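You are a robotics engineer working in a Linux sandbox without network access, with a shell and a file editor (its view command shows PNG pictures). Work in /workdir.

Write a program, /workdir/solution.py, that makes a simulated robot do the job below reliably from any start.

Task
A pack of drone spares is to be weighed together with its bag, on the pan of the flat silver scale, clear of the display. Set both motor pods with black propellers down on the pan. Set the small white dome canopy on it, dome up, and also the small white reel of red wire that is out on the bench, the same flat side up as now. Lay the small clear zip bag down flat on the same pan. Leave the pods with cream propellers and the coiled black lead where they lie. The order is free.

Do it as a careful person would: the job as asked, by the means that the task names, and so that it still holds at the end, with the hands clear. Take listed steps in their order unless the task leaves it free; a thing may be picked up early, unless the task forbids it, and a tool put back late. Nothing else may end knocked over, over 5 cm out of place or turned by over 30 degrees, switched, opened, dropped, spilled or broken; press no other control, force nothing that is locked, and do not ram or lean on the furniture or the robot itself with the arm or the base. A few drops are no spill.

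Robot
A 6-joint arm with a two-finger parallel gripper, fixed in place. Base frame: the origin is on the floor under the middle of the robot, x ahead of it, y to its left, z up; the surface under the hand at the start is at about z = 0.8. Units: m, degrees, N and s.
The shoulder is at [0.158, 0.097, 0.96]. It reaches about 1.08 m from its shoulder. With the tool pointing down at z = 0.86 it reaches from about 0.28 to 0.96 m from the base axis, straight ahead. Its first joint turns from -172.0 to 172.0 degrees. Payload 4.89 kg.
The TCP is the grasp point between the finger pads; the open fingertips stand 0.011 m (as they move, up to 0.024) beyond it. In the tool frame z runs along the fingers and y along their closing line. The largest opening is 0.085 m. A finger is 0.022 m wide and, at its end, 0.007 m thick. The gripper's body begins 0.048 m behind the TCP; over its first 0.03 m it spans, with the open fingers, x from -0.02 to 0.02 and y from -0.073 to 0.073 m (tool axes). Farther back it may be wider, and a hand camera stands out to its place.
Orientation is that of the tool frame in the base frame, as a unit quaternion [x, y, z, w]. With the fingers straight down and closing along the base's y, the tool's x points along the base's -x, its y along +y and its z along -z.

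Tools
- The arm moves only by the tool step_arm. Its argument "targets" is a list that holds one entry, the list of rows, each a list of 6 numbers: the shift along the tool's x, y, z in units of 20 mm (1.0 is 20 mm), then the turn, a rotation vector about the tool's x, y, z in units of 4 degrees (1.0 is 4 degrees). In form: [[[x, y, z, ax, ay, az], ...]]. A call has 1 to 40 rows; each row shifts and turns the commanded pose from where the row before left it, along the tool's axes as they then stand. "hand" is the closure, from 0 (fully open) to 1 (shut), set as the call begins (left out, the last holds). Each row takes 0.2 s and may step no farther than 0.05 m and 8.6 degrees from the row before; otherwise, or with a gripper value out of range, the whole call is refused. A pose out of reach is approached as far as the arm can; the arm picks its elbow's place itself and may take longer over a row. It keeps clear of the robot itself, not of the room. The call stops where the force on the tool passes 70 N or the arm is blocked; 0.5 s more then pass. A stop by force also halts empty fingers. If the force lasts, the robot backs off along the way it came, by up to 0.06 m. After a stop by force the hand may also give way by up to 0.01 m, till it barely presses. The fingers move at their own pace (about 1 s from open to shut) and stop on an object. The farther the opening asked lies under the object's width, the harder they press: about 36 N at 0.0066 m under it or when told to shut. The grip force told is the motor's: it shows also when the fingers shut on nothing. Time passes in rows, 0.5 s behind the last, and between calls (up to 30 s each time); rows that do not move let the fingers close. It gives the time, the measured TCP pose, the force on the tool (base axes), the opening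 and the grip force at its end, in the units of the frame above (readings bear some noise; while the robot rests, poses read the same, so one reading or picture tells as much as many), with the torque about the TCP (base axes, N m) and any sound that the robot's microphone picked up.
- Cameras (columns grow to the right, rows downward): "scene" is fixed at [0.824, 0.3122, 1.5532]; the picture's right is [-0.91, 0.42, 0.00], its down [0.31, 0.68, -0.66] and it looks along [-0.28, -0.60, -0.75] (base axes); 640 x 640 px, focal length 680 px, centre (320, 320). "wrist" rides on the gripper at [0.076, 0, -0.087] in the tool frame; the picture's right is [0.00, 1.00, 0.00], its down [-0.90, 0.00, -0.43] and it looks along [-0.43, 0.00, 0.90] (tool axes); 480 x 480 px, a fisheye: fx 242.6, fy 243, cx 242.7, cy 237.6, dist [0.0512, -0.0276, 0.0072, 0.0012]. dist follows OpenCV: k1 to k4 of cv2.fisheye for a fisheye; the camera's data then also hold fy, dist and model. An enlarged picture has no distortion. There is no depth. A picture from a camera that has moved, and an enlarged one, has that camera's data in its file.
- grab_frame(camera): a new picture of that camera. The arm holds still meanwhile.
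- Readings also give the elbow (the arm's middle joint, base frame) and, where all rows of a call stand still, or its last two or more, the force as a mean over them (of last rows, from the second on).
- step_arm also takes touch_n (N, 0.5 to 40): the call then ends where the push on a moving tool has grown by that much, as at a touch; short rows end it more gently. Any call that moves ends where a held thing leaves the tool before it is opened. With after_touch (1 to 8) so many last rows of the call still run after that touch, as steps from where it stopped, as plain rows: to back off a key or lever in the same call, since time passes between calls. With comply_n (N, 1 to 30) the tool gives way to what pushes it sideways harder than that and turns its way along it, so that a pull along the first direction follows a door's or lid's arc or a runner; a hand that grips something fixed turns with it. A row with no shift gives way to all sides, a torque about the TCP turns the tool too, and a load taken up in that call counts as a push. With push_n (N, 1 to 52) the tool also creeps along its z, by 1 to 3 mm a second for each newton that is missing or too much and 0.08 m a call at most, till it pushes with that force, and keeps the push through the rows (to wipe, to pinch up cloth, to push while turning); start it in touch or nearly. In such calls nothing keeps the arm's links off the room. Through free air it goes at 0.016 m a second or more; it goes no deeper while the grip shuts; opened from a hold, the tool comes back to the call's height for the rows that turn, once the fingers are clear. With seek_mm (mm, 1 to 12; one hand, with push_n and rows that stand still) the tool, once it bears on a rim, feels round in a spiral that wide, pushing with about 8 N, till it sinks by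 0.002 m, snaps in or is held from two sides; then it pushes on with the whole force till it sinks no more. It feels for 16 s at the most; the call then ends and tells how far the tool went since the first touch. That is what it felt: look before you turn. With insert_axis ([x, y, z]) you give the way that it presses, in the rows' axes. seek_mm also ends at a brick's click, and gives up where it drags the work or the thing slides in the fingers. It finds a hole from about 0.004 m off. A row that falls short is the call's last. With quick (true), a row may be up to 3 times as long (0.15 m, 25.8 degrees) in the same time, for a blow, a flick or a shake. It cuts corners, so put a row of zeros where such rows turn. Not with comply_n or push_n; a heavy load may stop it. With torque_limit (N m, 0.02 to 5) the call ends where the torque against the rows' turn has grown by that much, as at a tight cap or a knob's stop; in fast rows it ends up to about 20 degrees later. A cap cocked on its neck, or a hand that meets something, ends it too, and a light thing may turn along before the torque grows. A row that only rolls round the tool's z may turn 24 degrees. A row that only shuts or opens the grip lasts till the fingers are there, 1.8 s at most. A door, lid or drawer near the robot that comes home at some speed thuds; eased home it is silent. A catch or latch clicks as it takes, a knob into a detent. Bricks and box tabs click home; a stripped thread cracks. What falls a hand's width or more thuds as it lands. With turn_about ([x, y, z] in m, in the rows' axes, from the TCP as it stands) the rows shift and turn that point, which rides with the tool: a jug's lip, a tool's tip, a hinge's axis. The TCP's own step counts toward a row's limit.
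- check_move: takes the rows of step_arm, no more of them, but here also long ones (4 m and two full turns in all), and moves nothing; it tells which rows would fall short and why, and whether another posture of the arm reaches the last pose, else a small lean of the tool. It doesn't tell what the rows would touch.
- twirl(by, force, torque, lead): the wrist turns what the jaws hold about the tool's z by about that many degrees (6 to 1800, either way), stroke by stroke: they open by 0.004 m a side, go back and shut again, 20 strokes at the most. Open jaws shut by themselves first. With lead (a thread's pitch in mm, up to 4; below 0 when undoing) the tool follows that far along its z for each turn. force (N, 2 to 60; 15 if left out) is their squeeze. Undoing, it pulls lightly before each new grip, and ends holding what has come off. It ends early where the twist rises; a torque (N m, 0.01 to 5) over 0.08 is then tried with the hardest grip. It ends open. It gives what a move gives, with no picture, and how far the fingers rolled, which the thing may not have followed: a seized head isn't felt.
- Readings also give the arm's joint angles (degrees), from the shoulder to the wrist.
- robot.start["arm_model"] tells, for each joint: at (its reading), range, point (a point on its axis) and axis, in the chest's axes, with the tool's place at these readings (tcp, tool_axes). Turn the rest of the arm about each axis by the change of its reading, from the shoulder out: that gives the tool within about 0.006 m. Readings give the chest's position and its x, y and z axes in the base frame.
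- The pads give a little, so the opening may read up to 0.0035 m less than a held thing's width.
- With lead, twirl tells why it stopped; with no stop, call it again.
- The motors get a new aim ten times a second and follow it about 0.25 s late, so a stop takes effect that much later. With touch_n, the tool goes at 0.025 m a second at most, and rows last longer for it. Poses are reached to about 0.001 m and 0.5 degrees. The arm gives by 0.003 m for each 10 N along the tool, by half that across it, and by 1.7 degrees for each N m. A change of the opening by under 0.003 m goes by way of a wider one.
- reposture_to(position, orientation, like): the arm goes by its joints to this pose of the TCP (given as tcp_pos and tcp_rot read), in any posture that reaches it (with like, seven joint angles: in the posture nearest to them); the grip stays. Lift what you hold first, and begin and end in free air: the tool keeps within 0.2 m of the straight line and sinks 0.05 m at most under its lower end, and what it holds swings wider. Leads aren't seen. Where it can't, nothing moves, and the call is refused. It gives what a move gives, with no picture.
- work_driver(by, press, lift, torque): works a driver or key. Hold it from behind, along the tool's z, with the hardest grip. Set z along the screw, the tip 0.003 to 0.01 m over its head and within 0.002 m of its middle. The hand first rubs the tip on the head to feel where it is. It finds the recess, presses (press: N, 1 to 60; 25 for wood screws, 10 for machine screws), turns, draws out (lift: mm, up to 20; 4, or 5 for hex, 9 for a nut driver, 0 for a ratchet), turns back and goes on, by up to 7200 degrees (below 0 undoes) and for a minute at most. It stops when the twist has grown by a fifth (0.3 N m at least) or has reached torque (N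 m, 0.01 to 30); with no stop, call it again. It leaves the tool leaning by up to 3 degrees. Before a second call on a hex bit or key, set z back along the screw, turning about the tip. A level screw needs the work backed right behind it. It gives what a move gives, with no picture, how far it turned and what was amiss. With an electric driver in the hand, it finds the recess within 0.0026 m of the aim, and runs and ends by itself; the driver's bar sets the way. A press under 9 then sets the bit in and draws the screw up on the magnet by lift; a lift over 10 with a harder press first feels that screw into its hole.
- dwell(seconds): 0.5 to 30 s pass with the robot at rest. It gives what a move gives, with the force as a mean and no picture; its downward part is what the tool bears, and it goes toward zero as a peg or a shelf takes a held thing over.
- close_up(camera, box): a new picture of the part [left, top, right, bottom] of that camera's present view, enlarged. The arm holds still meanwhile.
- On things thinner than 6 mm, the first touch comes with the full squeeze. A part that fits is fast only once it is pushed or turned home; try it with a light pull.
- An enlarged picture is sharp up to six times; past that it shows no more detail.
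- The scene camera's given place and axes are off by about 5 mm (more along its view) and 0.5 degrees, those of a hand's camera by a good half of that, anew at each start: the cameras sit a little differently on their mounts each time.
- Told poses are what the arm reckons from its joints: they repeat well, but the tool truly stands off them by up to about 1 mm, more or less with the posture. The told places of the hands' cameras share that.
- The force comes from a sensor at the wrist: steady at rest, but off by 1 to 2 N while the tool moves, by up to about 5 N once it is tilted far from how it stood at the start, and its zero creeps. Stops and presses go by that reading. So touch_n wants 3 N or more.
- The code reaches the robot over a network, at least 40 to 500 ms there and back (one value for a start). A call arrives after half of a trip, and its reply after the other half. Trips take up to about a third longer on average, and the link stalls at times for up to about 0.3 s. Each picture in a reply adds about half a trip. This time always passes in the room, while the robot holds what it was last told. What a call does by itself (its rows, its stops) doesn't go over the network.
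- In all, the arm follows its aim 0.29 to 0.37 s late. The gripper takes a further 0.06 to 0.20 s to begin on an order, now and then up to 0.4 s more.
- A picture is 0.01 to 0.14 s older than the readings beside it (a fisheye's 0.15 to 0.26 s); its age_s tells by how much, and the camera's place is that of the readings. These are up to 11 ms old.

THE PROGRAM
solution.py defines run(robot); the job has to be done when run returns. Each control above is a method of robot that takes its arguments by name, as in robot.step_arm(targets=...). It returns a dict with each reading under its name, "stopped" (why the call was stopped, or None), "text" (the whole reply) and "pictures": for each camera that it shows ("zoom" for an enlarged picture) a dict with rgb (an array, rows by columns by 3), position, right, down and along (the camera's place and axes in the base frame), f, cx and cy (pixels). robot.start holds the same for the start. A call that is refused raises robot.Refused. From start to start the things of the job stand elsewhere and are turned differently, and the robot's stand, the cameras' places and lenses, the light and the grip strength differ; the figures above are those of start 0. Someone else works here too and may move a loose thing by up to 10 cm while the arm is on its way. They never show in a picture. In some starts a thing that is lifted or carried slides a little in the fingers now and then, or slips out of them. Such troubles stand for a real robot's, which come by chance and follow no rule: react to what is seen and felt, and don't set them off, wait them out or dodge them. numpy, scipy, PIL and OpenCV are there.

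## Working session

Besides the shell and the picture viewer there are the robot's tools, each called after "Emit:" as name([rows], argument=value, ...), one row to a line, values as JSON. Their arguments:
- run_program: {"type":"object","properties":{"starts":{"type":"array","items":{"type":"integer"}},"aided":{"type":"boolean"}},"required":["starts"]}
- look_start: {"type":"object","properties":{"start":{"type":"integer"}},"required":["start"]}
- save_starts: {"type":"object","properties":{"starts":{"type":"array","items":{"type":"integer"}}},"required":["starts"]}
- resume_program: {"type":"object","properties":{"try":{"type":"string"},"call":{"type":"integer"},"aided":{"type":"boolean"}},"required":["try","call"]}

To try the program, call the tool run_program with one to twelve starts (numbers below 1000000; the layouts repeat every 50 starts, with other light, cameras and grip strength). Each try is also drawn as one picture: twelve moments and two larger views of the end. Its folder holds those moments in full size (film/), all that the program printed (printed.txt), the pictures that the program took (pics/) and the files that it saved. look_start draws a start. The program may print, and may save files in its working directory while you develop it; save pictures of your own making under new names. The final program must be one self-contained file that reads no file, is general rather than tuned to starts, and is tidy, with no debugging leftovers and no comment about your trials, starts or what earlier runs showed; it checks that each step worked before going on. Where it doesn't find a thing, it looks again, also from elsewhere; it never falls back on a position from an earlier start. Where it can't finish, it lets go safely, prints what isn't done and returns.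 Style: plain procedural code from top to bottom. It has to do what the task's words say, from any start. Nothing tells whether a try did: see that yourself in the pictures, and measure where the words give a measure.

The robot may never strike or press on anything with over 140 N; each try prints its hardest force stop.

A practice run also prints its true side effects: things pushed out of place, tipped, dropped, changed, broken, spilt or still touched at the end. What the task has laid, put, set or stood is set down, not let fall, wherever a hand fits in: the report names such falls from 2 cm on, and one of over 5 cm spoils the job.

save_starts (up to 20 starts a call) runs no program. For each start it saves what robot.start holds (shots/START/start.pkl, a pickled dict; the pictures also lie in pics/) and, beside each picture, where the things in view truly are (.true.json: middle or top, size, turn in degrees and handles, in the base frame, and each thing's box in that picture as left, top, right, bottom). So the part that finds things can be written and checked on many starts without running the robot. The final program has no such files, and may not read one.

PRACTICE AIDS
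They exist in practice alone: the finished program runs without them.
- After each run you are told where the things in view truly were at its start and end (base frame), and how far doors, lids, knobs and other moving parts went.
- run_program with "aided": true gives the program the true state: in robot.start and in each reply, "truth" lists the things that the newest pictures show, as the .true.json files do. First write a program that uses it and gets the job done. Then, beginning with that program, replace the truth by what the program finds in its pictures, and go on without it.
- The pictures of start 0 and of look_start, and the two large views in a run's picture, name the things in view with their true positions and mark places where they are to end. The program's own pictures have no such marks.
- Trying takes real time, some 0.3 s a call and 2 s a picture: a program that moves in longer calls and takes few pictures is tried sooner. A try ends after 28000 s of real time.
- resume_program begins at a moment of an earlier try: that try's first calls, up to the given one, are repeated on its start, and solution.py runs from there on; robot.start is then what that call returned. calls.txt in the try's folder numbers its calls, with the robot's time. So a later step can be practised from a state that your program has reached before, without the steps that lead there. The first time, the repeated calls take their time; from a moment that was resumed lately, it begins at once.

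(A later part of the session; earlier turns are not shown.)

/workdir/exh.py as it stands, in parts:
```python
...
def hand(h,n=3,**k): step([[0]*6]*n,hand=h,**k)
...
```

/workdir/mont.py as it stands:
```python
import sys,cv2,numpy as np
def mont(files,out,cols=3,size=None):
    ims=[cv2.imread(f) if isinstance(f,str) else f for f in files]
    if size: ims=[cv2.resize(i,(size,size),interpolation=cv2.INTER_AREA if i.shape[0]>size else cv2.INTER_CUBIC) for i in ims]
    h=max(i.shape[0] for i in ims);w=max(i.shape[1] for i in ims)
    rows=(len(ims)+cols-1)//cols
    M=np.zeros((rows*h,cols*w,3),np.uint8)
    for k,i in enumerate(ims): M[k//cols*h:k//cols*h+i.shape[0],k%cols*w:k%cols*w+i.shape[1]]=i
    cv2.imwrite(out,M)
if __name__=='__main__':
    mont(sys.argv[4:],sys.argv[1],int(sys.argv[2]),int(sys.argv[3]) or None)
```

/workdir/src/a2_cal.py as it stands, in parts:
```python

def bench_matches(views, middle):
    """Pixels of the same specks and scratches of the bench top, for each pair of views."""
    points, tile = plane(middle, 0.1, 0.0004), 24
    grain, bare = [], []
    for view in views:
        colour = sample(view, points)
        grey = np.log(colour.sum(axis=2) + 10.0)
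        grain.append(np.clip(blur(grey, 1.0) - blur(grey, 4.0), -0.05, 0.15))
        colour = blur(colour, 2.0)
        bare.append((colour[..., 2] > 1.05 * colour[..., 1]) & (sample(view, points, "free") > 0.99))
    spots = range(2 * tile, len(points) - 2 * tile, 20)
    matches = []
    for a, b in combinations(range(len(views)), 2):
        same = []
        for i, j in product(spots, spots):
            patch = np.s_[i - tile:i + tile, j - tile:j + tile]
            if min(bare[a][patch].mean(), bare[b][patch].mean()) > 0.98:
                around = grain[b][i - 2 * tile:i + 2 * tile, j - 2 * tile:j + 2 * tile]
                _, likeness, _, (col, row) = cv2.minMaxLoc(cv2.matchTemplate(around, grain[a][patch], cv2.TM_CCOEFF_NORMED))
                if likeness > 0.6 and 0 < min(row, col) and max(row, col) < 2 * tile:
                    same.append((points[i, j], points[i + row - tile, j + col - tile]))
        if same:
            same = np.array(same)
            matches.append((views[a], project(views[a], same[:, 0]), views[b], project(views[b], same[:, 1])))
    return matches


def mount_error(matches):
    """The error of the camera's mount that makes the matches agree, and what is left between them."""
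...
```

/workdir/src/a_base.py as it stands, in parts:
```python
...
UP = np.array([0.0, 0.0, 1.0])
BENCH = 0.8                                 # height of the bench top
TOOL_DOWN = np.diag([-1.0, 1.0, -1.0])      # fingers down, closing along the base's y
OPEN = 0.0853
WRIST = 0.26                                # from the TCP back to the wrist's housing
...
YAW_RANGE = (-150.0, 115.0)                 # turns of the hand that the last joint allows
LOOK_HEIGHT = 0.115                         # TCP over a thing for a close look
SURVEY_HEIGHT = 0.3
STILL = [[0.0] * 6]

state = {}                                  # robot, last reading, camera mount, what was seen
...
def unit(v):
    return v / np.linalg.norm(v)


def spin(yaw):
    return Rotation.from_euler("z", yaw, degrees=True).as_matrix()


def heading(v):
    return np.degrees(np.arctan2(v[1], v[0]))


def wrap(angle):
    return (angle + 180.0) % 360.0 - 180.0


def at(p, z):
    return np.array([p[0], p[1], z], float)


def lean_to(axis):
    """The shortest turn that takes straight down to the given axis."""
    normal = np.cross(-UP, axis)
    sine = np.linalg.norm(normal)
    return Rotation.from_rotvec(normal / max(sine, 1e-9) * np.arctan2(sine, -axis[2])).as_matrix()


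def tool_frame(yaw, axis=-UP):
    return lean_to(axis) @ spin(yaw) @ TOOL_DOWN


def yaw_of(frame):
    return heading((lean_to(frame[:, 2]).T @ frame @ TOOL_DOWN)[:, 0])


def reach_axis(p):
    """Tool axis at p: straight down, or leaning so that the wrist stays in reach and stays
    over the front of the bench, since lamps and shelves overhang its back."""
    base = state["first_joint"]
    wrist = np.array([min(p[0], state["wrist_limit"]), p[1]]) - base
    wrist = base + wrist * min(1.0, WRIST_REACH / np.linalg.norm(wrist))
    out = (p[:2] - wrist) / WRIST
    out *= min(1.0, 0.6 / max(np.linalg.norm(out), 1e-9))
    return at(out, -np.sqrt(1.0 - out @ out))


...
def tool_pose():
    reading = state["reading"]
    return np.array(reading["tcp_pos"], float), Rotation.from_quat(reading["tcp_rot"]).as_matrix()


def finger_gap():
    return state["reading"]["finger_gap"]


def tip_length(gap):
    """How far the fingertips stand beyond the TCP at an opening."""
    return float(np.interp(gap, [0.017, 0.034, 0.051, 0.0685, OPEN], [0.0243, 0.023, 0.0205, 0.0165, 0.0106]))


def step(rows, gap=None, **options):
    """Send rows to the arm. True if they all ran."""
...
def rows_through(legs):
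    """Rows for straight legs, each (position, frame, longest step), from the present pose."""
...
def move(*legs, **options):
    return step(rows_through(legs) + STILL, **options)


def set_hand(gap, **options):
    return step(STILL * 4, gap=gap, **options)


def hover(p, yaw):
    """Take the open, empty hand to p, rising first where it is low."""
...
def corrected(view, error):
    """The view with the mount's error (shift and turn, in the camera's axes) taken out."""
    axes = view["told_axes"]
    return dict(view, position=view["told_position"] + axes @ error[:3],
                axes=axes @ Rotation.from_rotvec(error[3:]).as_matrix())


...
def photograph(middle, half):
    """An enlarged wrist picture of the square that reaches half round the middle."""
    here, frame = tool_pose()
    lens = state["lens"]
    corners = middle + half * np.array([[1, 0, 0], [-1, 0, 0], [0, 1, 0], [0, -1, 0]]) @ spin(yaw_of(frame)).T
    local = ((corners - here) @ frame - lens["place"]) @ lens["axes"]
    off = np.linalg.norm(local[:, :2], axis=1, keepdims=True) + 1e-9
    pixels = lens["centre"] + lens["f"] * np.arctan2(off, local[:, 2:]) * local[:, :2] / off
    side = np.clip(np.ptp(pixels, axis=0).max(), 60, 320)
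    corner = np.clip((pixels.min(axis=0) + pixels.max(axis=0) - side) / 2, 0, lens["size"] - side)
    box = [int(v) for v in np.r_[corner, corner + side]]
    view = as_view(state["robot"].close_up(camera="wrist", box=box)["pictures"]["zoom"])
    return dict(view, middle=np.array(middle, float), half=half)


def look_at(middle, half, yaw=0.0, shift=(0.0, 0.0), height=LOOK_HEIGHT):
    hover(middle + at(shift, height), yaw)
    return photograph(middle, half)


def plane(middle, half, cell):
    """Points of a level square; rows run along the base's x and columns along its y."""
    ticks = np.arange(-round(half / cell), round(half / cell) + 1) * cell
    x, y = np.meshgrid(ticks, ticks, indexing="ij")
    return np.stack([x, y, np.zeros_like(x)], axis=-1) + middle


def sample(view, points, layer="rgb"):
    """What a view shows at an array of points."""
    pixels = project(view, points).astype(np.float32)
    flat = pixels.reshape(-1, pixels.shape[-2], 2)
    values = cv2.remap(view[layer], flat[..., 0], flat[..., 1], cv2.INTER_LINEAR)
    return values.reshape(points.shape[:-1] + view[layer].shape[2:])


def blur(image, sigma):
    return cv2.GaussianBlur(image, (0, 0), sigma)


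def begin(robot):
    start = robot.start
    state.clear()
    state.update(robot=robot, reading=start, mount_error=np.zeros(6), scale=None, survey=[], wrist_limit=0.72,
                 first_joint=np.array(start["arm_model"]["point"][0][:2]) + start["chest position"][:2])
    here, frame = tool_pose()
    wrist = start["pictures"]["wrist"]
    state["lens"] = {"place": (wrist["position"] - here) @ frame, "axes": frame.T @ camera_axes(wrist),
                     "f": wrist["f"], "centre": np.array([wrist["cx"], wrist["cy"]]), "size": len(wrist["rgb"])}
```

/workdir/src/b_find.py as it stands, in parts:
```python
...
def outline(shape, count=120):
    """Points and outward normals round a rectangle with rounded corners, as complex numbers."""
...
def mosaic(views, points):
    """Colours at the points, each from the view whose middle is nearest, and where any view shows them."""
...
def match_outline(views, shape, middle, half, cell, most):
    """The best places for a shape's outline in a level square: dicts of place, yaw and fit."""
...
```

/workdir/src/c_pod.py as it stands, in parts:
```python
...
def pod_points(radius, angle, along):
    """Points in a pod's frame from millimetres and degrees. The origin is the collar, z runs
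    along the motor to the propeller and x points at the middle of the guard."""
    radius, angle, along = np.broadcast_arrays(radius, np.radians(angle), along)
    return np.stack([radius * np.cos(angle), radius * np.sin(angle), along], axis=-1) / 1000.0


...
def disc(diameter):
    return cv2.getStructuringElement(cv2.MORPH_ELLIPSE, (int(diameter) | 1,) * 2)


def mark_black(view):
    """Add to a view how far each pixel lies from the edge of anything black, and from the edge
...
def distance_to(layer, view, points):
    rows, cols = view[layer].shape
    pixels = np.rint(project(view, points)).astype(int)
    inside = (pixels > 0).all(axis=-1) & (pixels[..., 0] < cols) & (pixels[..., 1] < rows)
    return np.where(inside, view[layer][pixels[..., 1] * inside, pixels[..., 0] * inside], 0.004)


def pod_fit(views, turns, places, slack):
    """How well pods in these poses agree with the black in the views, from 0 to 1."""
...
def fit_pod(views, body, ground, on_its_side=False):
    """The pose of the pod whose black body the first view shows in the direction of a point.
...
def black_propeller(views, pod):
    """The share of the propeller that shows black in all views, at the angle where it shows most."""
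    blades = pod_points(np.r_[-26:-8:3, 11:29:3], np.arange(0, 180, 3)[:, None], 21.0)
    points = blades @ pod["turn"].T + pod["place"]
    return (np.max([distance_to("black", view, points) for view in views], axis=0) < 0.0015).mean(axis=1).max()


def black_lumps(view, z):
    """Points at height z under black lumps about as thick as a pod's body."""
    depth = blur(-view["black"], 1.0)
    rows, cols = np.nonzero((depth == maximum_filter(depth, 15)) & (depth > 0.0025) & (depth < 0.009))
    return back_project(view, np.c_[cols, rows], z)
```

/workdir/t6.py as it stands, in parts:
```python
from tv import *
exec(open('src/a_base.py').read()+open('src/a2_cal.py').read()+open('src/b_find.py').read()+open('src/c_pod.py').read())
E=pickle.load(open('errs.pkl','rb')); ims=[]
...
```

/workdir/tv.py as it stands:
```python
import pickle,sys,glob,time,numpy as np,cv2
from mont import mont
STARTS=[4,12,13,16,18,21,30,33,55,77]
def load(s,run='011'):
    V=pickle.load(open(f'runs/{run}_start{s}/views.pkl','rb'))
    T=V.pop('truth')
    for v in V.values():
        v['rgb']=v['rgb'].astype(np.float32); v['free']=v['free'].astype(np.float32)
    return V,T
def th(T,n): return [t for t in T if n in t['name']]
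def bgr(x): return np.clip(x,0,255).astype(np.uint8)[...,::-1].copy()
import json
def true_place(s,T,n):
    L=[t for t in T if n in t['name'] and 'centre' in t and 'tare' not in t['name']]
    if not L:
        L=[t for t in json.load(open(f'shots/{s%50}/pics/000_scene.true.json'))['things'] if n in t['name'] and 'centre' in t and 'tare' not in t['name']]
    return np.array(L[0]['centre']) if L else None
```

View /workdir/v/pods.png

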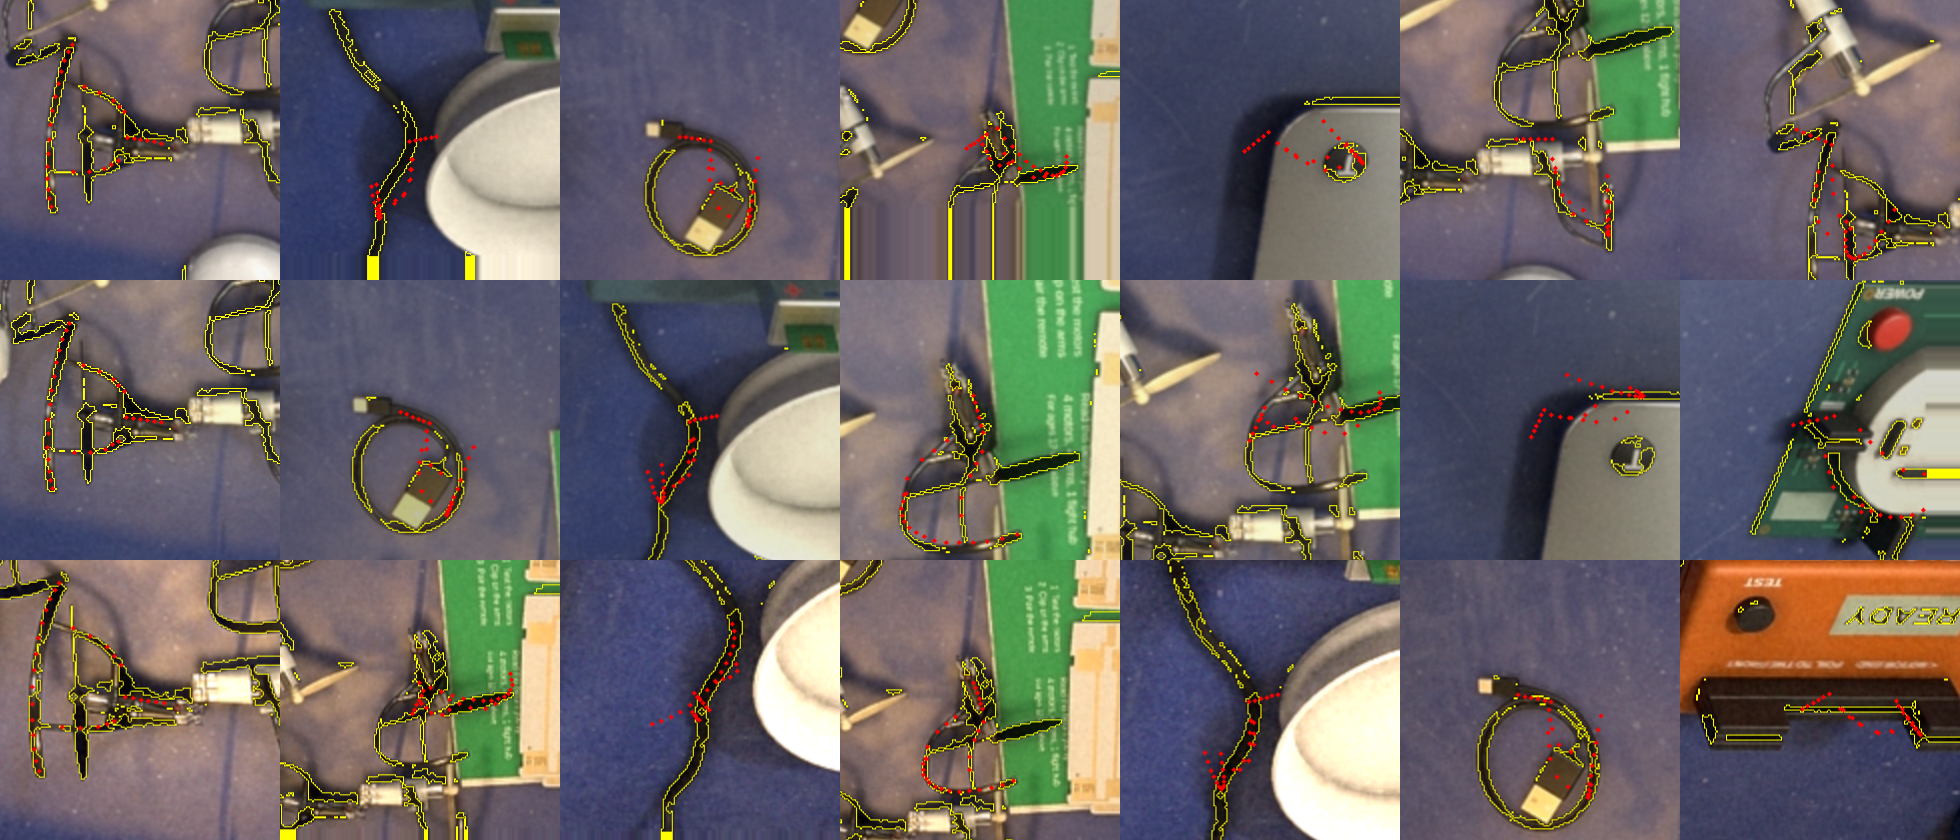

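```bash
cd /workdir && python3 - <<'EOF'
s=open('src/a_base.py').read()
s=s.replace('''BENCH = 0.8                                 # height of the bench top
''','''BENCH = 0.8                                 # height of the bench top
PAN = BENCH + 0.018
''')
s=s.replace("LOOK_HEIGHT = 0.115 ","LOOK_HEIGHT = 0.125 ")
s=s.replace('''    wrist = np.array([min(p[0], state["wrist_limit"]), p[1]]) - base
''','''    limit = state["scale"]["pan"][0] + 0.25 if state["scale"] and p[2] < BENCH + 0.27 else 0.72
    wrist = np.array([min(p[0], limit), p[1]]) - base
''')
s=s.replace(' survey=[], wrist_limit=0.72,',' survey=[], surveys=0,')
s=s.replace('''STILL = [[0.0] * 6]
''','''SURVEY_STOPS = [(0.5, 0.0), (0.74, 0.0), (0.98, 0.0), (0.98, -0.48), (0.74, -0.48), (0.5, -0.48)]
STILL = [[0.0] * 6]

# Outlines are rectangles with rounded corners, at a level over what the thing lies on.
SHAPES = {
    "scale": {"length": 0.22, "width": 0.17, "corner": 0.018, "level": PAN - BENCH},
    "zip bag": {"length": 0.094, "width": 0.058, "corner": 0.001, "level": 0.004},
    "wire reel": {"length": 0.044, "width": 0.044, "corner": 0.022, "level": 0.022},
    "canopy": {"length": 0.046, "width": 0.046, "corner": 0.023, "level": 0.007},
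}
PAN_SHIFT = 0.018                           # from the scale's middle to the pan's, away from the display
PAN_HALF = np.array([0.07, 0.073])

# Places on the pan, from its middle: away from the display, and across.
SLOTS = [("zip bag", (-0.038, 0.0235)), ("wire reel", (-0.046, -0.051)), ("canopy", (0.018, 0.0)),
         ("black pod", (0.042, -0.037)), ("black pod", (0.042, 0.040))]
''')
s=s.replace('''    return dict(view, middle=np.array(middle, float), half=half)''','''    return mark_black(dict(view, middle=np.array(middle, float)))''')
s=s.replace('''def wrap(angle):
    return (angle + 180.0) % 360.0 - 180.0
''','''def wrap(angle, period=360.0):
    return (angle + period / 2) % period - period / 2


def apart(a, b):
    return np.linalg.norm((a - b)[..., :2], axis=-1)
''')
open('src/a_base.py','w').write(s)
s=open('src/a2_cal.py').read()
s=s.replace('apart(','gaps(')
open('src/a2_cal.py','w').write(s)
EOF
cat > src/d_search.py <<'EOF'


# ---------------------------------------------------------------- telling things apart

def film_likeness(views, thing):
    """The share of a bag's rim where the ground shows through it, only a little paler."""
    ring, normals = outline(SHAPES["zip bag"])
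    depths = np.array([-1, 1])[:, None, None] * np.array([0.003, 0.005, 0.007, 0.009])[:, None]
    bands = (ring + depths * normals) * np.exp(1j * np.radians(thing["yaw"]))
    colour, _ = mosaic(views, np.stack([bands.real, bands.imag, 0 * bands.real], axis=-1) + thing["place"])
    inside, outside = np.log(np.median(colour, axis=1) + 8.0)
    paler, greyer = (inside - outside).mean(axis=1), (inside - outside) @ [1.0, 0.0, -1.0]
    on_blue = outside[:, 2] > outside[:, 1] + 0.1
    return np.mean((np.abs(paler - 0.08) < 0.3) & (greyer < 0.6) & (greyer > np.where(on_blue, 0.1, -0.15)))


def round_likeness(kind, views, thing):
    """1 for a white disc with its mark (the reel's red wire, the canopy's teal stripe), 0.5 with none."""
    points = plane(thing["place"], 0.036, 0.0007)
    radius = apart(points, thing["place"])
    white = red = teal = False
    for view in views:
        colour, seen = mosaic([view], points)
        if seen[radius < 0.02].all():
            middle = np.median(colour[radius < 0.018], axis=0) + 1.0
            tint = colour / middle
            white |= middle.min() > 0.5 * middle.max() and middle.mean() > 0.6 * np.median(colour[seen])
            red |= np.sum((tint[..., 1:].max(axis=2) < 0.55 * tint[..., 0]) & (tint[..., 0] > 0.15)) > 25
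            teal |= np.sum((tint[..., 0] < 0.75 * tint[..., 1] - 0.05) & (radius < 0.017)) > 12
    if not white or (teal and kind == "wire reel"):
        return 0.0
    return 1.0 if (red if kind == "wire reel" else teal) else 0.5


def likeness(kind, views, thing):
    return film_likeness(views, thing) if kind == "zip bag" else round_likeness(kind, views, thing)


def distinct(things, spacing):
    """The things, best first, without those that lie close to a better one."""
    kept = []
    for thing in sorted(things, key=lambda thing: -thing["score"]):
        if all(apart(thing["place"], other["place"]) > spacing for other in kept):
            kept.append(thing)
    return kept


def pods_in(views, reach, on_its_side):
    """Pod poses fitted to the black lumps near the middle of the first view."""
    middle = views[0]["middle"]
    lumps = [{"place": lump, "score": -apart(lump, middle)} for lump in black_lumps(views[0], middle[2])
             if np.abs(lump - middle).max() < reach]
    pods = [fit_pod(views, lump["place"], ground_at(lump["place"]), on_its_side) for lump in distinct(lumps, 0.005)]
    for pod in pods:
        pod["likeness"] = black_propeller(views, pod)
        pod["score"] = pod["fit"] + 0.3 * pod["likeness"]
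    return pods


def outlines_in(kind, views, middle, half, cell):
    shape = SHAPES[kind]
    things = match_outline(views, shape, middle + shape["level"] * UP, half, cell, 10)
    for thing in things:
        thing["likeness"] = likeness(kind, views, thing)
        thing["score"] = thing["fit"] * (0.3 + 0.7 * thing["likeness"])
    return things


def candidates(kind, on_its_side):
    """Spots in the last survey that are worth a close look, best first."""
    views = state["survey"]
    if kind == "black pod":
        things = [pod for view in views for pod in pods_in([view], 0.135, on_its_side)]
    else:
        things = outlines_in(kind, views, np.mean([view["middle"] for view in views], axis=0), 0.54, 0.0017)
    return [thing["place"] for thing in distinct(things, 0.04)
            if thing["score"] > 0.3 and reach_axis(thing["place"])[2] < -0.801]


def recognise(kind, views):
    """The things of a kind that close views of one spot show, nearest to the spot first."""
    middle = views[0]["middle"]
    if kind == "black pod":
        things = pods_in(views, 0.055, True) + pods_in(views, 0.055, False)
    else:
        things = outlines_in(kind, views, at(middle, ground_at(middle)), 0.095, 0.001 if kind == "zip bag" else 0.0006)
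    least_fit, least_likeness = {"black pod": (0.62, 0.7), "zip bag": (0.4, 0.55)}.get(kind, (0.6, 0.9))
    things = [dict(thing, kind=kind, views=views, ground=ground_at(thing["place"])) for thing in things
              if thing["fit"] > least_fit and thing["likeness"] > least_likeness]
    return sorted(distinct(things, 0.03 if kind == "black pod" else 1.0), key=lambda thing: apart(thing["place"], middle))


# ---------------------------------------------------------------- looking round

def survey():
    """Picture the whole bench from high up, each time from somewhat different places."""
    shift = (0.0, 0.06, -0.06)[state["surveys"] % 3]
    state.update(survey=[], surveys=state["surveys"] + 1)
    for x, y in SURVEY_STOPS:
        hover(np.array([min(x - 0.025, 0.81), y + shift, BENCH + SURVEY_HEIGHT]), 0.0)
        state["survey"] += [photograph(np.array([x, y + shift + side, BENCH]), 0.17) for side in (-0.12, 0.12)]


def calibrate():
    """Measure how the camera sits on its mount, from four looks at a bare part of the bench."""
    points = plane(np.array([0.6, -0.24, BENCH]), 0.45, 0.005)
    colour, _ = mosaic(state["survey"], points)
    bare = blur(is_bench(colour).astype(np.float32), 14.0) * (np.abs(points[..., 0] - 0.6) < 0.12)
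    bare -= 0.1 * np.abs(points[..., 1] + 0.15)
    for _ in range(3):
        middle = points[np.unravel_index(bare.argmax(), bare.shape)]
        views = [look_at(middle, 0.085, yaw, (0.0, side)) for yaw, side in ((70, 0), (0, -0.05), (0, 0.05), (-60, 0))]
        matches = bench_matches(views, middle)
        if sum(len(match[1]) > 15 for match in matches) >= 5:
            error, left = mount_error(matches)
            if left < 0.0004:
                state.update(mount_error=error, survey=[corrected(view, error) for view in state["survey"]])
                return True
        bare[apart(points, middle) < 0.12] = -1.0
    return False


def scale_near(spot):
    """Look at the scale from above a spot and note where its pan is. True if it is there."""
    views = [look_at(at(spot, PAN), 0.15, height=0.19)]
    found = match_outline(views, SHAPES["scale"], at(spot, PAN), 0.2, 0.001, 3)[0]
    if found["fit"] < 0.65:
        return False
    if state["scale"]:
        yaw = state["scale"]["yaw"] + wrap(found["yaw"] - state["scale"]["yaw"], 180.0)
    else:
        end = plane(np.array([-0.085, 0.0, 0.0]), 0.07, 0.002)[27:44]
        ink = [np.mean(distance_to("black", views[0], end @ spin(found["yaw"] + turn).T + found["place"]) < 0)
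               for turn in (0.0, 180.0)]
        yaw = found["yaw"] + 180.0 * (ink[1] > ink[0])       # away from the digits and the key
    state["scale"] = {"middle": found["place"], "yaw": yaw, "pan": found["place"] + PAN_SHIFT * spin(yaw)[:, 0]}
    return True


def find_scale():
    if state["scale"] and scale_near(state["scale"]["middle"]):
        return True
    for attempt in range(3):
        if attempt or state["scale"]:
            survey()
        middle = np.mean([view["middle"] for view in state["survey"]], axis=0)
        found = match_outline(state["survey"], SHAPES["scale"], at(middle, PAN), 0.54, 0.003, 3)[0]
        if found["fit"] > 0.6 and scale_near(found["place"]):
            return True
    return False


def pan_point(slot):
    return state["scale"]["pan"] + spin(state["scale"]["yaw"]) @ at(slot, 0.0)


def on_pan(points):
    """Points as seen from the pan's middle: away from the display, and across."""
    return ((points - state["scale"]["pan"]) @ spin(state["scale"]["yaw"]))[..., :2]


def ground_at(p):
    half = np.array([SHAPES["scale"]["length"], SHAPES["scale"]["width"]]) / 2
    return PAN if (np.abs(on_pan(p) + [PAN_SHIFT, 0.0]) < half).all() else BENCH


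def inspect(kind, spot, yaw=0.0):
    middle = at(spot, ground_at(spot) + 0.008)
    shifts = np.array([[0.03, 0.0], [0.0, -0.07], [0.0, 0.07]]) @ spin(yaw)[:2, :2].T
    return recognise(kind, [look_at(middle, 0.08, yaw, shift) for shift in shifts])


def locate(kind, hint, taken):
    """Find a thing of a kind, other than those at the taken places: at the hint, then at likely
    spots of the survey, then in new surveys. None if it is nowhere to be seen."""
    def free(place):
        return all(apart(place, other) > 0.025 for other in taken)

    def first_at(spots, yaw):
        things = (thing for spot in spots for thing in inspect(kind, spot, yaw))
        return next((thing for thing in things if free(thing["place"])), None)

    thing = None if hint is None else first_at([hint], 0.0) or first_at([hint], -40.0)
    for attempt in range(4):
        if thing:
            break
        if attempt or hint is not None:
            survey()
        spots = [spot for spot in candidates(kind, attempt < 2) if free(spot)]
        thing = first_at(spots[:1 + attempt], (0.0, 0.0, 35.0, -35.0)[attempt])
    return thing
EOF
cat > src/e_hand.py <<'EOF'


# ---------------------------------------------------------------- planning grips

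def clutter(views, points):
    """The share of the points that lie on a sharp edge in every view, so on or in some thing."""
    edgy = []
    for view in views:
        along_x, along_y = np.gradient(blur(np.log(view["rgb"] + 15.0), 1.5), axis=(0, 1))
        edges = cv2.dilate((np.hypot(along_x, along_y).max(axis=2) > 0.06).astype(np.float32), disc(17))
        edgy.append(sample(dict(view, edges=edges), points, "edges"))
    return np.min(edgy, axis=0).mean(axis=-1)


def round_grip(thing, attempt):
    """Fingers either side of the reel or the canopy, where they have most room."""
    tip = at(thing["place"], thing["ground"])
    axis = reach_axis(tip)
    slot_yaw = state["scale"]["yaw"] + (90.0 if thing["kind"] == "wire reel" else 0.0)
    finger = np.array([[across, side * (0.029 + out), -up] for side in (-1, 1) for across in (-0.012, 0.0, 0.012)
                       for up in np.arange(0.003, 0.06, 0.006) for out in np.arange(0.0, 0.012 + 0.3 * up, 0.004)])
    frames = np.array([tool_frame(yaw, axis) for yaw in np.arange(-90.0, 90.0, 10.0)])
    cost = clutter(thing["views"], finger @ frames.transpose(0, 2, 1) + tip) + np.abs(frames[:, 2, 1])
    cost = cost + 0.5 * (np.roll(cost, 1) + np.roll(cost, -1)) + 0.002 * np.abs(frames[:, 0, 1])
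    frame = frames[np.argsort(cost)[2 * (attempt // 2)]]
    return {"tip": tip, "frame": frame, "turn": wrap(slot_yaw - yaw_of(frame), 180.0), "grounded": True,
            "opening": 0.058, "squeeze": 0.037 if thing["kind"] == "wire reel" else 0.040, "held": (0.0412, 0.05)}


def pod_grip(pod, attempt):
    """Pinch the free upper end of the guard, beside its strut; if the guard is not up, the body."""
    turn, place = pod["turn"], pod["place"]
    motor = turn[:, 2]
    if turn[2, 0] > 0.3 and abs(motor[2]) < 0.45:
        strut, end = pod_points(32.9, np.sign(turn[2, 1]) * np.array([28.0, 60.0]), 24.1) @ turn.T + place
        closing, axis = motor, unit(motor * motor[2] - UP)
        out = np.cross(closing, axis)
        out *= np.sign(out @ (end - strut))
        tip = end + out * (0.0165 - out @ (end - strut)) + 0.015 * axis
        grip = {"opening": 0.015, "held": (0.0015, 0.008), "grounded": False}
    else:
        across = turn[:, 1] if abs(motor[2]) > 0.9 else np.cross(motor, UP)
        closing, axis = unit(at(across, 0.0)), -UP
        tip = place - 0.009 * motor - 0.007 * UP
        grip = {"opening": 0.024, "held": (0.004, 0.018), "grounded": False}
    tip[2] = max(tip[2], pod["ground"] + 0.002)
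    frame = tool_frame(wrap(heading(lean_to(axis).T @ closing) - 90.0, 180.0), axis)
    return dict(grip, tip=tip, frame=frame, squeeze=0.0, turn=state["scale"]["yaw"] - heading(motor))


def bag_grip(bag, attempt):
    """A narrow pinch across one corner, which leaves the rest of the film uncreased."""
    along, across = ((1, 1), (-1, -1), (1, -1), (-1, 1))[attempt % 4]
    half = np.array([SHAPES["zip bag"]["length"], SHAPES["zip bag"]["width"]]) / 2
    corner = spin(bag["yaw"]) @ at((half - 0.015 / np.sqrt(2)) * [along, across], 0.0)
    frame = tool_frame(wrap(bag["yaw"] + heading([along, across]) - 90.0, 180.0))
    turn = state["scale"]["yaw"] + 90.0 * along - bag["yaw"]
    return {"tip": at(bag["place"], bag["ground"]) + corner, "frame": frame, "turn": turn, "grounded": True,
            "opening": 0.011, "squeeze": 0.0, "held": (0.0006, 0.01)}


# ---------------------------------------------------------------- taking and setting down

def tcp_for(tip, frame, gap):
    return tip - tip_length(gap) * frame[:, 2]


def back_off(distance, stride=0.015):
    here, frame = tool_pose()
    return move((here - distance * frame[:, 2], frame, stride))


def feel_to(goal, frame):
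    """Creep toward the goal till something bears the hand. True if something does."""
    for _ in range(4):
        before = tool_pose()[0]
        if step(rows_through([(goal, frame, 0.003)]), touch_n=3.0):
            return False
        if np.linalg.norm(tool_pose()[0] - before) < 0.002:
            break
    return True


def holding(grip):
    return grip["held"][0] < finger_gap() < grip["held"][1]


def still_there(thing, grip):
    """A last look from right over the grip, since things may be moved meanwhile."""
    frame = grip["frame"]
    hover(at(grip["tip"], thing["ground"]) - LOOK_HEIGHT * frame[:, 2], yaw_of(frame))
    middle = at(thing["place"], thing["ground"] + 0.008)
    views = [photograph(middle, 0.08)]
    if thing["kind"] == "black pod":
        return pod_fit(views, thing["turn"][None], thing["place"][None], 0.0015)[0] > 0.55
    found = match_outline(views, SHAPES[thing["kind"]], thing["place"], 0.07, 0.001, 3)
    return any(apart(other["place"], thing["place"]) < 0.004 and other["fit"] > 0.5 * thing["fit"] for other in found)


def close_on(grip):
    """Lower the fingers round a rigid thing and shut them. True if they hold it."""
    frame = grip["frame"]
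    goal = tcp_for(grip["tip"], frame, grip["opening"])
    move((goal - 0.065 * frame[:, 2], frame, 0.02), gap=grip["opening"])
    set_hand(grip["opening"])
    feel_to(goal + 0.003 * grip["grounded"] * frame[:, 2], frame)
    if (goal - tool_pose()[0]) @ frame[:, 2] > 0.008:
        return False
    if grip["grounded"]:
        back_off(0.001 + tip_length(grip["held"][0]) - tip_length(grip["opening"]))
    set_hand(grip["squeeze"])
    return holding(grip)


def pinch(grip):
    """Press the fingertips on the film and shut them, wider each time. True if a fold is caught."""
    frame = grip["frame"]
    over = tcp_for(grip["tip"], frame, 0.0) + 0.012 * UP
    for opening in grip["opening"] + np.array([0.0, 0.002, 0.005]):
        move((over, frame, 0.02), gap=opening)
        set_hand(opening)
        if not feel_to(over - 0.02 * UP, frame):
            return False
        step(STILL * 5, gap=0.0, push_n=10.0)
        grip.update(at=tool_pose()[0], opening=opening)
        back_off(0.01)
        if holding(grip):
            return True
    return False


def carry(thing, grip, slot):
    """Take what is held over its slot and lower it till the pan bears it. False if it is lost."""
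    here, frame = grip.get("at", tool_pose()[0]), tool_pose()[1]
    turned = spin(grip["turn"]) @ frame
    goal = pan_point(slot) + spin(grip["turn"]) @ (here - at(thing["place"], thing["ground"]))
    if thing["kind"] == "zip bag":
        height = goal[2] + 0.08
        drag = 0.025 * unit(at(pan_point(slot) - goal, 0.0))     # the hanging end lands first
        legs = [(at(here, height), frame, 0.015), (at(goal + drag, height), turned, 0.025),
                (goal + 0.01 * UP, turned, 0.008)]
    else:
        height = goal[2] + 0.05
        legs = [(at(here, height), frame, 0.012), (at(goal, height), turned, 0.025),
                (goal + 0.025 * UP, turned, 0.012)]
    for leg in legs:
        if not move(leg) or not holding(grip):
            return False
    feel_to(goal - 0.005 * UP, turned)
    return holding(grip)


def release(thing, grip):
    if thing["kind"] == "zip bag":
        set_hand(grip["opening"] + 0.002, push_n=4.0)
    else:
        set_hand(grip["opening"])
    back_off(0.05, 0.008)


def transfer(thing, slot, attempt):
    """One go at bringing a thing to its slot. Returns the spot where it should be looked for next."""
    plan = {"zip bag": bag_grip, "black pod": pod_grip}.get(thing["kind"], round_grip)
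    grip = plan(thing, attempt)
    if not still_there(thing, grip):
        return thing["place"]
    if not (pinch(grip) if thing["kind"] == "zip bag" else close_on(grip)):
        set_hand(grip["opening"])
        back_off(0.06)
        return thing["place"]
    offset = at(thing["place"] - tool_pose()[0], 0.0) @ tool_pose()[1]
    if carry(thing, grip, slot):
        spot = pan_point(slot)
        release(thing, grip)
        return spot
    here, frame = tool_pose()
    if holding(grip):
        feel_to(at(here, BENCH), frame)
        release(thing, grip)
    return here + frame @ offset


# ---------------------------------------------------------------- the job

def in_place(thing, slot):
    near = apart(thing["place"], pan_point(slot)) < 0.012
    if thing["kind"] == "zip bag":
        return near and abs(wrap(thing["yaw"] - state["scale"]["yaw"] - 90.0, 180.0)) < 15.0
    return near


def bring(number, placed):
    """See to it that one slot holds its thing, and note its place. True if that was seen."""
    kind, slot = SLOTS[number]
    hint = placed.pop(number, None)
    taken = [place for other, place in placed.items() if SLOTS[other][0] == kind]
    for attempt in range(8):
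        thing = locate(kind, hint, taken)
        if thing is None:
            return False
        if in_place(thing, slot):
            placed[number] = thing["place"]
            return True
        hint = transfer(thing, slot, attempt)
    return False


def do_job():
    """Returns what is not done."""
    survey()
    if not calibrate():
        return ["anything: the camera could not be measured"]
    placed = {}
    for number in 2 * list(range(len(SLOTS))):
        if not find_scale():
            return ["the scale was not found"]
        bring(number, placed)
    return [kind for number, (kind, _) in enumerate(SLOTS) if number not in placed]


def run(robot):
    begin(robot)
    undone = do_job()
    hover(np.array([0.5, -0.25, BENCH + SURVEY_HEIGHT]), 0.0)
    print("Not done: " + ", ".join(undone) if undone else "All five things are on the pan.")
EOF
python3 - <<'EOF'
s=open('/workdir/src/a2_cal.py').read()
s=s.replace('''def bench_matches''','''def is_bench(colour):
    """Where the colour is the blue of the bench top."""
    return colour[..., 2] > 1.05 * colour[..., 1]


def bench_matches''',1)
s=s.replace('''        colour = blur(colour, 2.0)
        bare.append((colour[..., 2] > 1.05 * colour[..., 1]) & (sample''','''        bare.append(is_bench(blur(colour, 2.0)) & (sample''')
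open('/workdir/src/a2_cal.py','w').write(s)
EOF
cat > src/z_log.py <<'EOF'


# ---- development logging (not part of the final file)
import pickle as _pk, time as _tm
_N = [0]
def _t(): return '[%5.1f]' % state['reading']['time_s']
def _f(th):
    if not th: return 'None'
    p = th['place']; s = '%s fit %.2f like %.2f' % (np.round(p, 4).tolist(), th['fit'], th.get('likeness', -1))
    if state['scale']: s += ' pan %s' % np.round(on_pan(p) * 1000).astype(int).tolist()
    if 'turn' in th: s += ' hd %.0f up %s' % (heading(th['turn'][:, 2]), np.round(th['turn'][2], 2).tolist())
    elif th.get('kind') == 'zip bag': s += ' yaw %.1f' % th['yaw']
    return s
def _wrap(name, show):
    f = globals()[name]
    def g(*a, **k):
        r = f(*a, **k); m = show(r, *a, **k)
        if m: print(_t(), name, m)
        return r
    globals()[name] = g
def _save(tag, views):
    _N[0] += 1
    _pk.dump({'scale': state['scale'], 'views': [{a: (b.astype(np.uint8) if a in ('rgb', 'free') else b) for a, b in v.items() if a not in ('black', 'line')} for v in views]}, open('v%02d_%s.pkl' % (_N[0], tag.replace(' ', '')), 'wb'))
    return 'v%02d' % _N[0]
_last = []
_wrap('pods_in', lambda r, *a: _last.extend(r))
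_wrap('outlines_in', lambda r, *a: _last.extend(r))
def _rec(r, kind, views):
    rest = [t for t in distinct(_last, 0.012) if all(apart(t['place'], q['place']) > 0.012 for q in r)]; _last.clear()
    return '%s %s: %s || next %s' % (_save(kind, views), kind, ' | '.join(_f(t) for t in r), _f(rest[0]) if rest else '')
_wrap('recognise', _rec)
def _cand(r, kind, side):
    s = ' | '.join('%s %.2f' % (np.round(on_pan(t['place']) * 1000).astype(int).tolist(), t['score']) for t in distinct(_last, 0.04)[:4]); _last.clear(); return kind + ' ' + s
_wrap('candidates', _cand)
_wrap('survey', lambda r: _save('survey', state['survey']))
_wrap('mount_error', lambda r, m: '%s %s left %.2f n %d' % (np.round(r[0][:3] * 1000, 1), np.round(np.degrees(r[0][3:]), 2), r[1] * 1000, sum(len(x[1]) for x in m)))
_wrap('scale_near', lambda r, s: '%s %s' % (r, state['scale'] and (np.round(state['scale']['pan'], 4).tolist(), round(state['scale']['yaw'], 1))))
_wrap('still_there', lambda r, t, g: '%s yaw %.0f lean %.0f turn %.0f' % (r, yaw_of(g['frame']), np.degrees(np.arccos(-g['frame'][2, 2])), g['turn']))
_wrap('feel_to', lambda r, g, f: '%s short %.1f mm gap %.4f' % (r, (tool_pose()[0][2] - g[2]) * 1000, finger_gap()))
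for _n in ('close_on', 'pinch', 'carry'): _wrap(_n, lambda r, *a: '%s gap %.4f grip %.0f' % (r, finger_gap(), state['reading']['grip_force']))
def _step(r, rows, gap=None, **o):
    R = state['reading']; m = ''
    if not r and not ('touch_n' in o and 'touch' in str(R['stopped'])): m += 'STOPPED %s at %s gap %.4f' % (R['stopped'], R['tcp_pos'], R['finger_gap'])
    for l in R['text'].splitlines():
        if 'sound' in l.lower() or 'thud' in l: m += ' ' + l
    return m
_wrap('step', _step)
def _truth(r, thing, *a):
    T = state['robot'].grab_frame(camera='wrist').get('truth') if 'truth' in state['robot'].start else None
    if T: return ' ; '.join('%s %s %s' % (t['name'][:9], t['centre'], (t['lies_open'], t['top_z']) if 'lies_open' in t else t['tilt']) for t in T if thing['kind'].split()[-1] in t['name'] and 'cream' not in t['name'])
_wrap('transfer', _truth)
EOF
cat > mk.sh <<'EOF'
#!/bin/bash
cd /workdir; cat src/a_base.py src/a2_cal.py src/b_find.py src/c_pod.py src/d_search.py src/e_hand.py > final.py
if [ "$1" = final ]; then cp final.py solution.py; else cat final.py src/z_log.py > solution.py; fi
python3 -c "import solution" && wc -l final.py
EOF
chmod +x mk.sh; ./mk.sh
cat > t7.py <<'EOF'
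from tv import *
exec(open('final.py').read())
E=pickle.load(open('errs.pkl','rb'))
for s in STARTS:
    V,T=load(s); pan=V['scale']['middle']+[.018,0,0]
    V={k:mark_black(corrected(v,E[s])) for k,v in V.items()}
    state.update(scale=dict(pan=pan,yaw=0,middle=V['scale']['middle']),survey=[v for k,v in V.items() if 'survey' in k],first_joint=np.array([.158,.097]))
    print(s)
    for kind in ['zip bag','wire reel','canopy']:
        t0=time.time(); vs=state['survey']
        L=distinct(outlines_in(kind,vs,np.mean([v['middle'] for v in vs],0),.54,.0017),.04)
        R=recognise(kind,[V[k] for k in {'zip bag':['bag2','bag3'],'wire reel':['reel'],'canopy':['canopy']}[kind]])
        print('  ',kind,' | '.join('%s %.2f %.2f'%(np.round(on_pan(t['place'])*1000).astype(int),t['fit'],t['likeness']) for t in L[:3]),' => ',['%.2f %.2f'%(t['fit'],t['likeness']) for t in R])
    for k in (0,1):
        vs=[V['pod%d%d'%(k,i)] for i in (1,0,2)]; t0=time.time()
        L=distinct(pods_in(vs,.055,True)+pods_in(vs,.055,False),.012)
        print('   pod',' | '.join('%s %.2f %.2f'%(np.round(on_pan(t['place'])*1000).astype(int),t['fit'],t['likeness']) for t in L[:3]),'%.1fs'%(time.time()-t0))
EOF
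python3 t7.py
```

```text
877 final.py
4
   zip bag [-13 183] 0.73 0.98 | [ 422 -263] 0.59 0.85 | [ 234 -342] 0.61 0.68  =>  ['0.66 0.95']
   wire reel [166 494] 0.67 1.00 | [ 350 -150] 0.64 1.00 | [   2 -139] 0.97 0.50  =>  ['0.98 1.00']
   canopy [342 210] 0.97 0.50 | [   4 -136] 0.95 0.50 | [129 173] 0.83 0.50  =>  ['0.97 1.00']
   pod [271 176] 0.79 1.00 | [255 166] 0.49 0.50 | [232 156] 0.52 0.42 1.6s
   pod [203 228] 0.74 1.00 | [220 221] 0.51 0.75 | [146 176] 0.30 0.08 1.8s
12
   zip bag [-11 183] 0.76 1.00 | [ 255 -371] 0.61 0.48 | [400 496] 0.72 0.25  =>  ['0.74 0.99']
   wire reel [171 495] 0.81 1.00 | [ -60 -203] 0.97 0.50 | [131 178] 0.87 0.50  =>  ['0.98 1.00']
   canopy [242 110] 0.95 1.00 | [ -55 -204] 0.98 0.50 | [134 173] 0.87 0.50  =>  []
   pod [273 175] 0.75 1.00 | [232 158] 0.47 0.42 | [224 222] 0.39 0.50 1.7s
   pod [205 226] 0.73 1.00 | [222 216] 0.53 1.00 | [237 218] 0.51 0.42 1.9s
13
   zip bag [-13 183] 0.71 0.98 | [ 310 -370] 0.58 0.65 | [ 231 -343] 0.61 0.46  =>  ['0.75 0.98']
   wire reel [ -46 -297] 0.96 1.00 | [168 493] 0.80 1.00 | [327 146] 0.98 0.50  =>  ['0.98 1.00']
   canopy [338 142] 0.98 0.50 | [131 172] 0.84 0.50 | [174 503] 0.80 0.50  =>  ['0.98 1.00']
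   pod [272 174] 0.79 1.00 | [257 163] 0.55 0.50 | [232 156] 0.49 0.50 1.8s
   pod [203 227] 0.72 1.00 | [221 215] 0.54 1.00 | [139 174] 0.30 0.00 1.8s
16
   zip bag [-12 182] 0.76 0.99 | [ 420 -263] 0.60 0.89 | [ 233 -342] 0.61 0.64  =>  ['0.67 0.99']
   wire reel [-131 -171] 0.95 1.00 | [167 492] 0.76 1.00 | [ 350 -151] 0.67 1.00  =>  []
   canopy [241 109] 0.97 0.50 | [-125 -169] 0.92 0.50 | [130 172] 0.84 0.50  =>  []
   pod [273 173] 0.81 0.58 | [259 171] 0.55 0.58 | [265 214] 0.58 0.42 2.3s
   pod [204 225] 0.77 1.00 | [221 219] 0.50 0.75 1.2s
18
   zip bag [-12 183] 0.73 0.97 | [ 231 -341] 0.58 0.53 | [399 499] 0.61 0.34  =>  ['0.71 0.94']
   wire reel [   8 -228] 0.96 1.00 | [170 494] 0.79 1.00 | [331 132] 0.98 0.50  =>  []
   canopy [340 127] 0.98 0.50 | [133 172] 0.86 0.50 | [   7 -227] 0.81 0.50  =>  ['0.97 1.00']
   pod [273 175] 0.83 1.00 | [232 157] 0.51 0.42 | [255 158] 0.53 0.33 1.3s
   pod [204 226] 0.73 1.00 | [222 216] 0.54 1.00 | [155 176] 0.27 0.17 1.5s
21
   zip bag [-12 183] 0.68 1.00 | [403 499] 0.73 0.40 | [ 232 -341] 0.61 0.49  =>  ['0.66 0.97']
   wire reel [  10 -159] 0.96 1.00 | [168 494] 0.82 1.00 | [235 114] 0.94 0.50  =>  ['0.98 1.00']
   canopy [ 248 -166] 0.66 1.00 | [242 110] 0.95 0.50 | [132 172] 0.86 0.50  =>  []
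   pod [273 175] 0.80 1.00 | [276 156] 0.47 0.58 | [226 228] 0.37 0.75 1.9s
   pod [204 227] 0.73 1.00 | [211 217] 0.53 0.58 1.1s
30
   zip bag [-11 184] 0.76 0.95 | [ 423 -266] 0.58 0.98 | [ 235 -345] 0.65 0.50  =>  ['0.71 0.97']
   wire reel [ -31 -334] 0.95 1.00 | [170 496] 0.80 1.00 | [ 62 149] 0.94 0.50  =>  ['0.98 1.00']
   canopy [ 67 143] 0.97 0.50 | [ -32 -339] 0.91 0.50 | [177 504] 0.81 0.50  =>  ['0.98 1.00']
   pod [274 177] 0.84 1.00 | [261 174] 0.60 0.50 | [275 157] 0.44 0.75 1.7s
   pod [205 227] 0.77 1.00 | [222 215] 0.52 1.00 | [151 176] 0.35 0.08 1.6s
33
   zip bag [-13 185] 0.74 0.99 | [406 499] 0.72 0.39 | [ 232 -340] 0.59 0.53  =>  ['0.67 1.00']
   wire reel [166 496] 0.72 1.00 | [ 349 -150] 0.63 1.00 | [232 117] 0.97 0.50  =>  []
   canopy [241 111] 0.97 0.50 | [129 173] 0.84 0.50 | [ -56 -343] 0.80 0.50  =>  []
   pod [271 175] 0.78 1.00 | [260 163] 0.52 0.50 | [276 156] 0.49 0.58 1.7s
   pod [203 227] 0.76 1.00 | [237 221] 0.54 0.75 | [220 220] 0.50 0.83 1.8s
55
   zip bag [-13 183] 0.70 0.99 | [ 310 -370] 0.58 0.60 | [401 499] 0.72 0.33  =>  ['0.74 0.99']
   wire reel [168 494] 0.77 1.00 | [-125 -257] 0.97 0.50 | [125 176] 0.84 0.50  =>  []
   canopy [240 110] 0.96 1.00 | [-121 -258] 0.97 0.50 | [130 173] 0.83 0.50  =>  []
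   pod [272 175] 0.83 1.00 | [258 165] 0.57 0.50 | [232 157] 0.53 0.50 1.4s
   pod [204 227] 0.77 1.00 | [219 215] 0.52 0.92 | [237 218] 0.57 0.75 2.0s
77
   zip bag [-11 184] 0.76 1.00 | [ 415 -262] 0.57 0.88 | [ 307 -367] 0.55 0.72  =>  ['0.74 0.98']
   wire reel [171 495] 0.80 1.00 | [-142 -171] 0.98 0.50 | [131 176] 0.86 0.50  =>  []
   canopy [ 241 -164] 0.71 1.00 | [-141 -168] 0.98 0.50 | [241 112] 0.96 0.50  =>  []
   pod [273 176] 0.76 1.00 | [254 165] 0.52 0.50 | [277 156] 0.46 0.58 1.9s
   pod [205 227] 0.74 1.00 | [222 217] 0.52 1.00 | [147 174] 0.33 0.08 2.0s
```

```bash
cd /workdir && cat > t8.py <<'EOF'
from tv import *
exec(open('final.py').read())
E=pickle.load(open('errs.pkl','rb')); ims=[[],[],[],[]]
for s in STARTS:
    V,T=load(s); V={k:corrected(v,E[s]) for k,v in V.items()}; sv=[v for k,v in V.items() if 'survey' in k]
    for i,(k,z) in enumerate([('reel',.822),('canopy',.807)]):
        P=plane(at(V[k]['middle'],z),.036,.00036)
        ims[i].append(bgr(mosaic([V[k]],P)[0])); ims[2+i].append(bgr(mosaic(sv,P)[0]))
mont(sum(ims,[]),'v/round.png',10)
EOF
python3 t8.py
```

```text
(no output)
```

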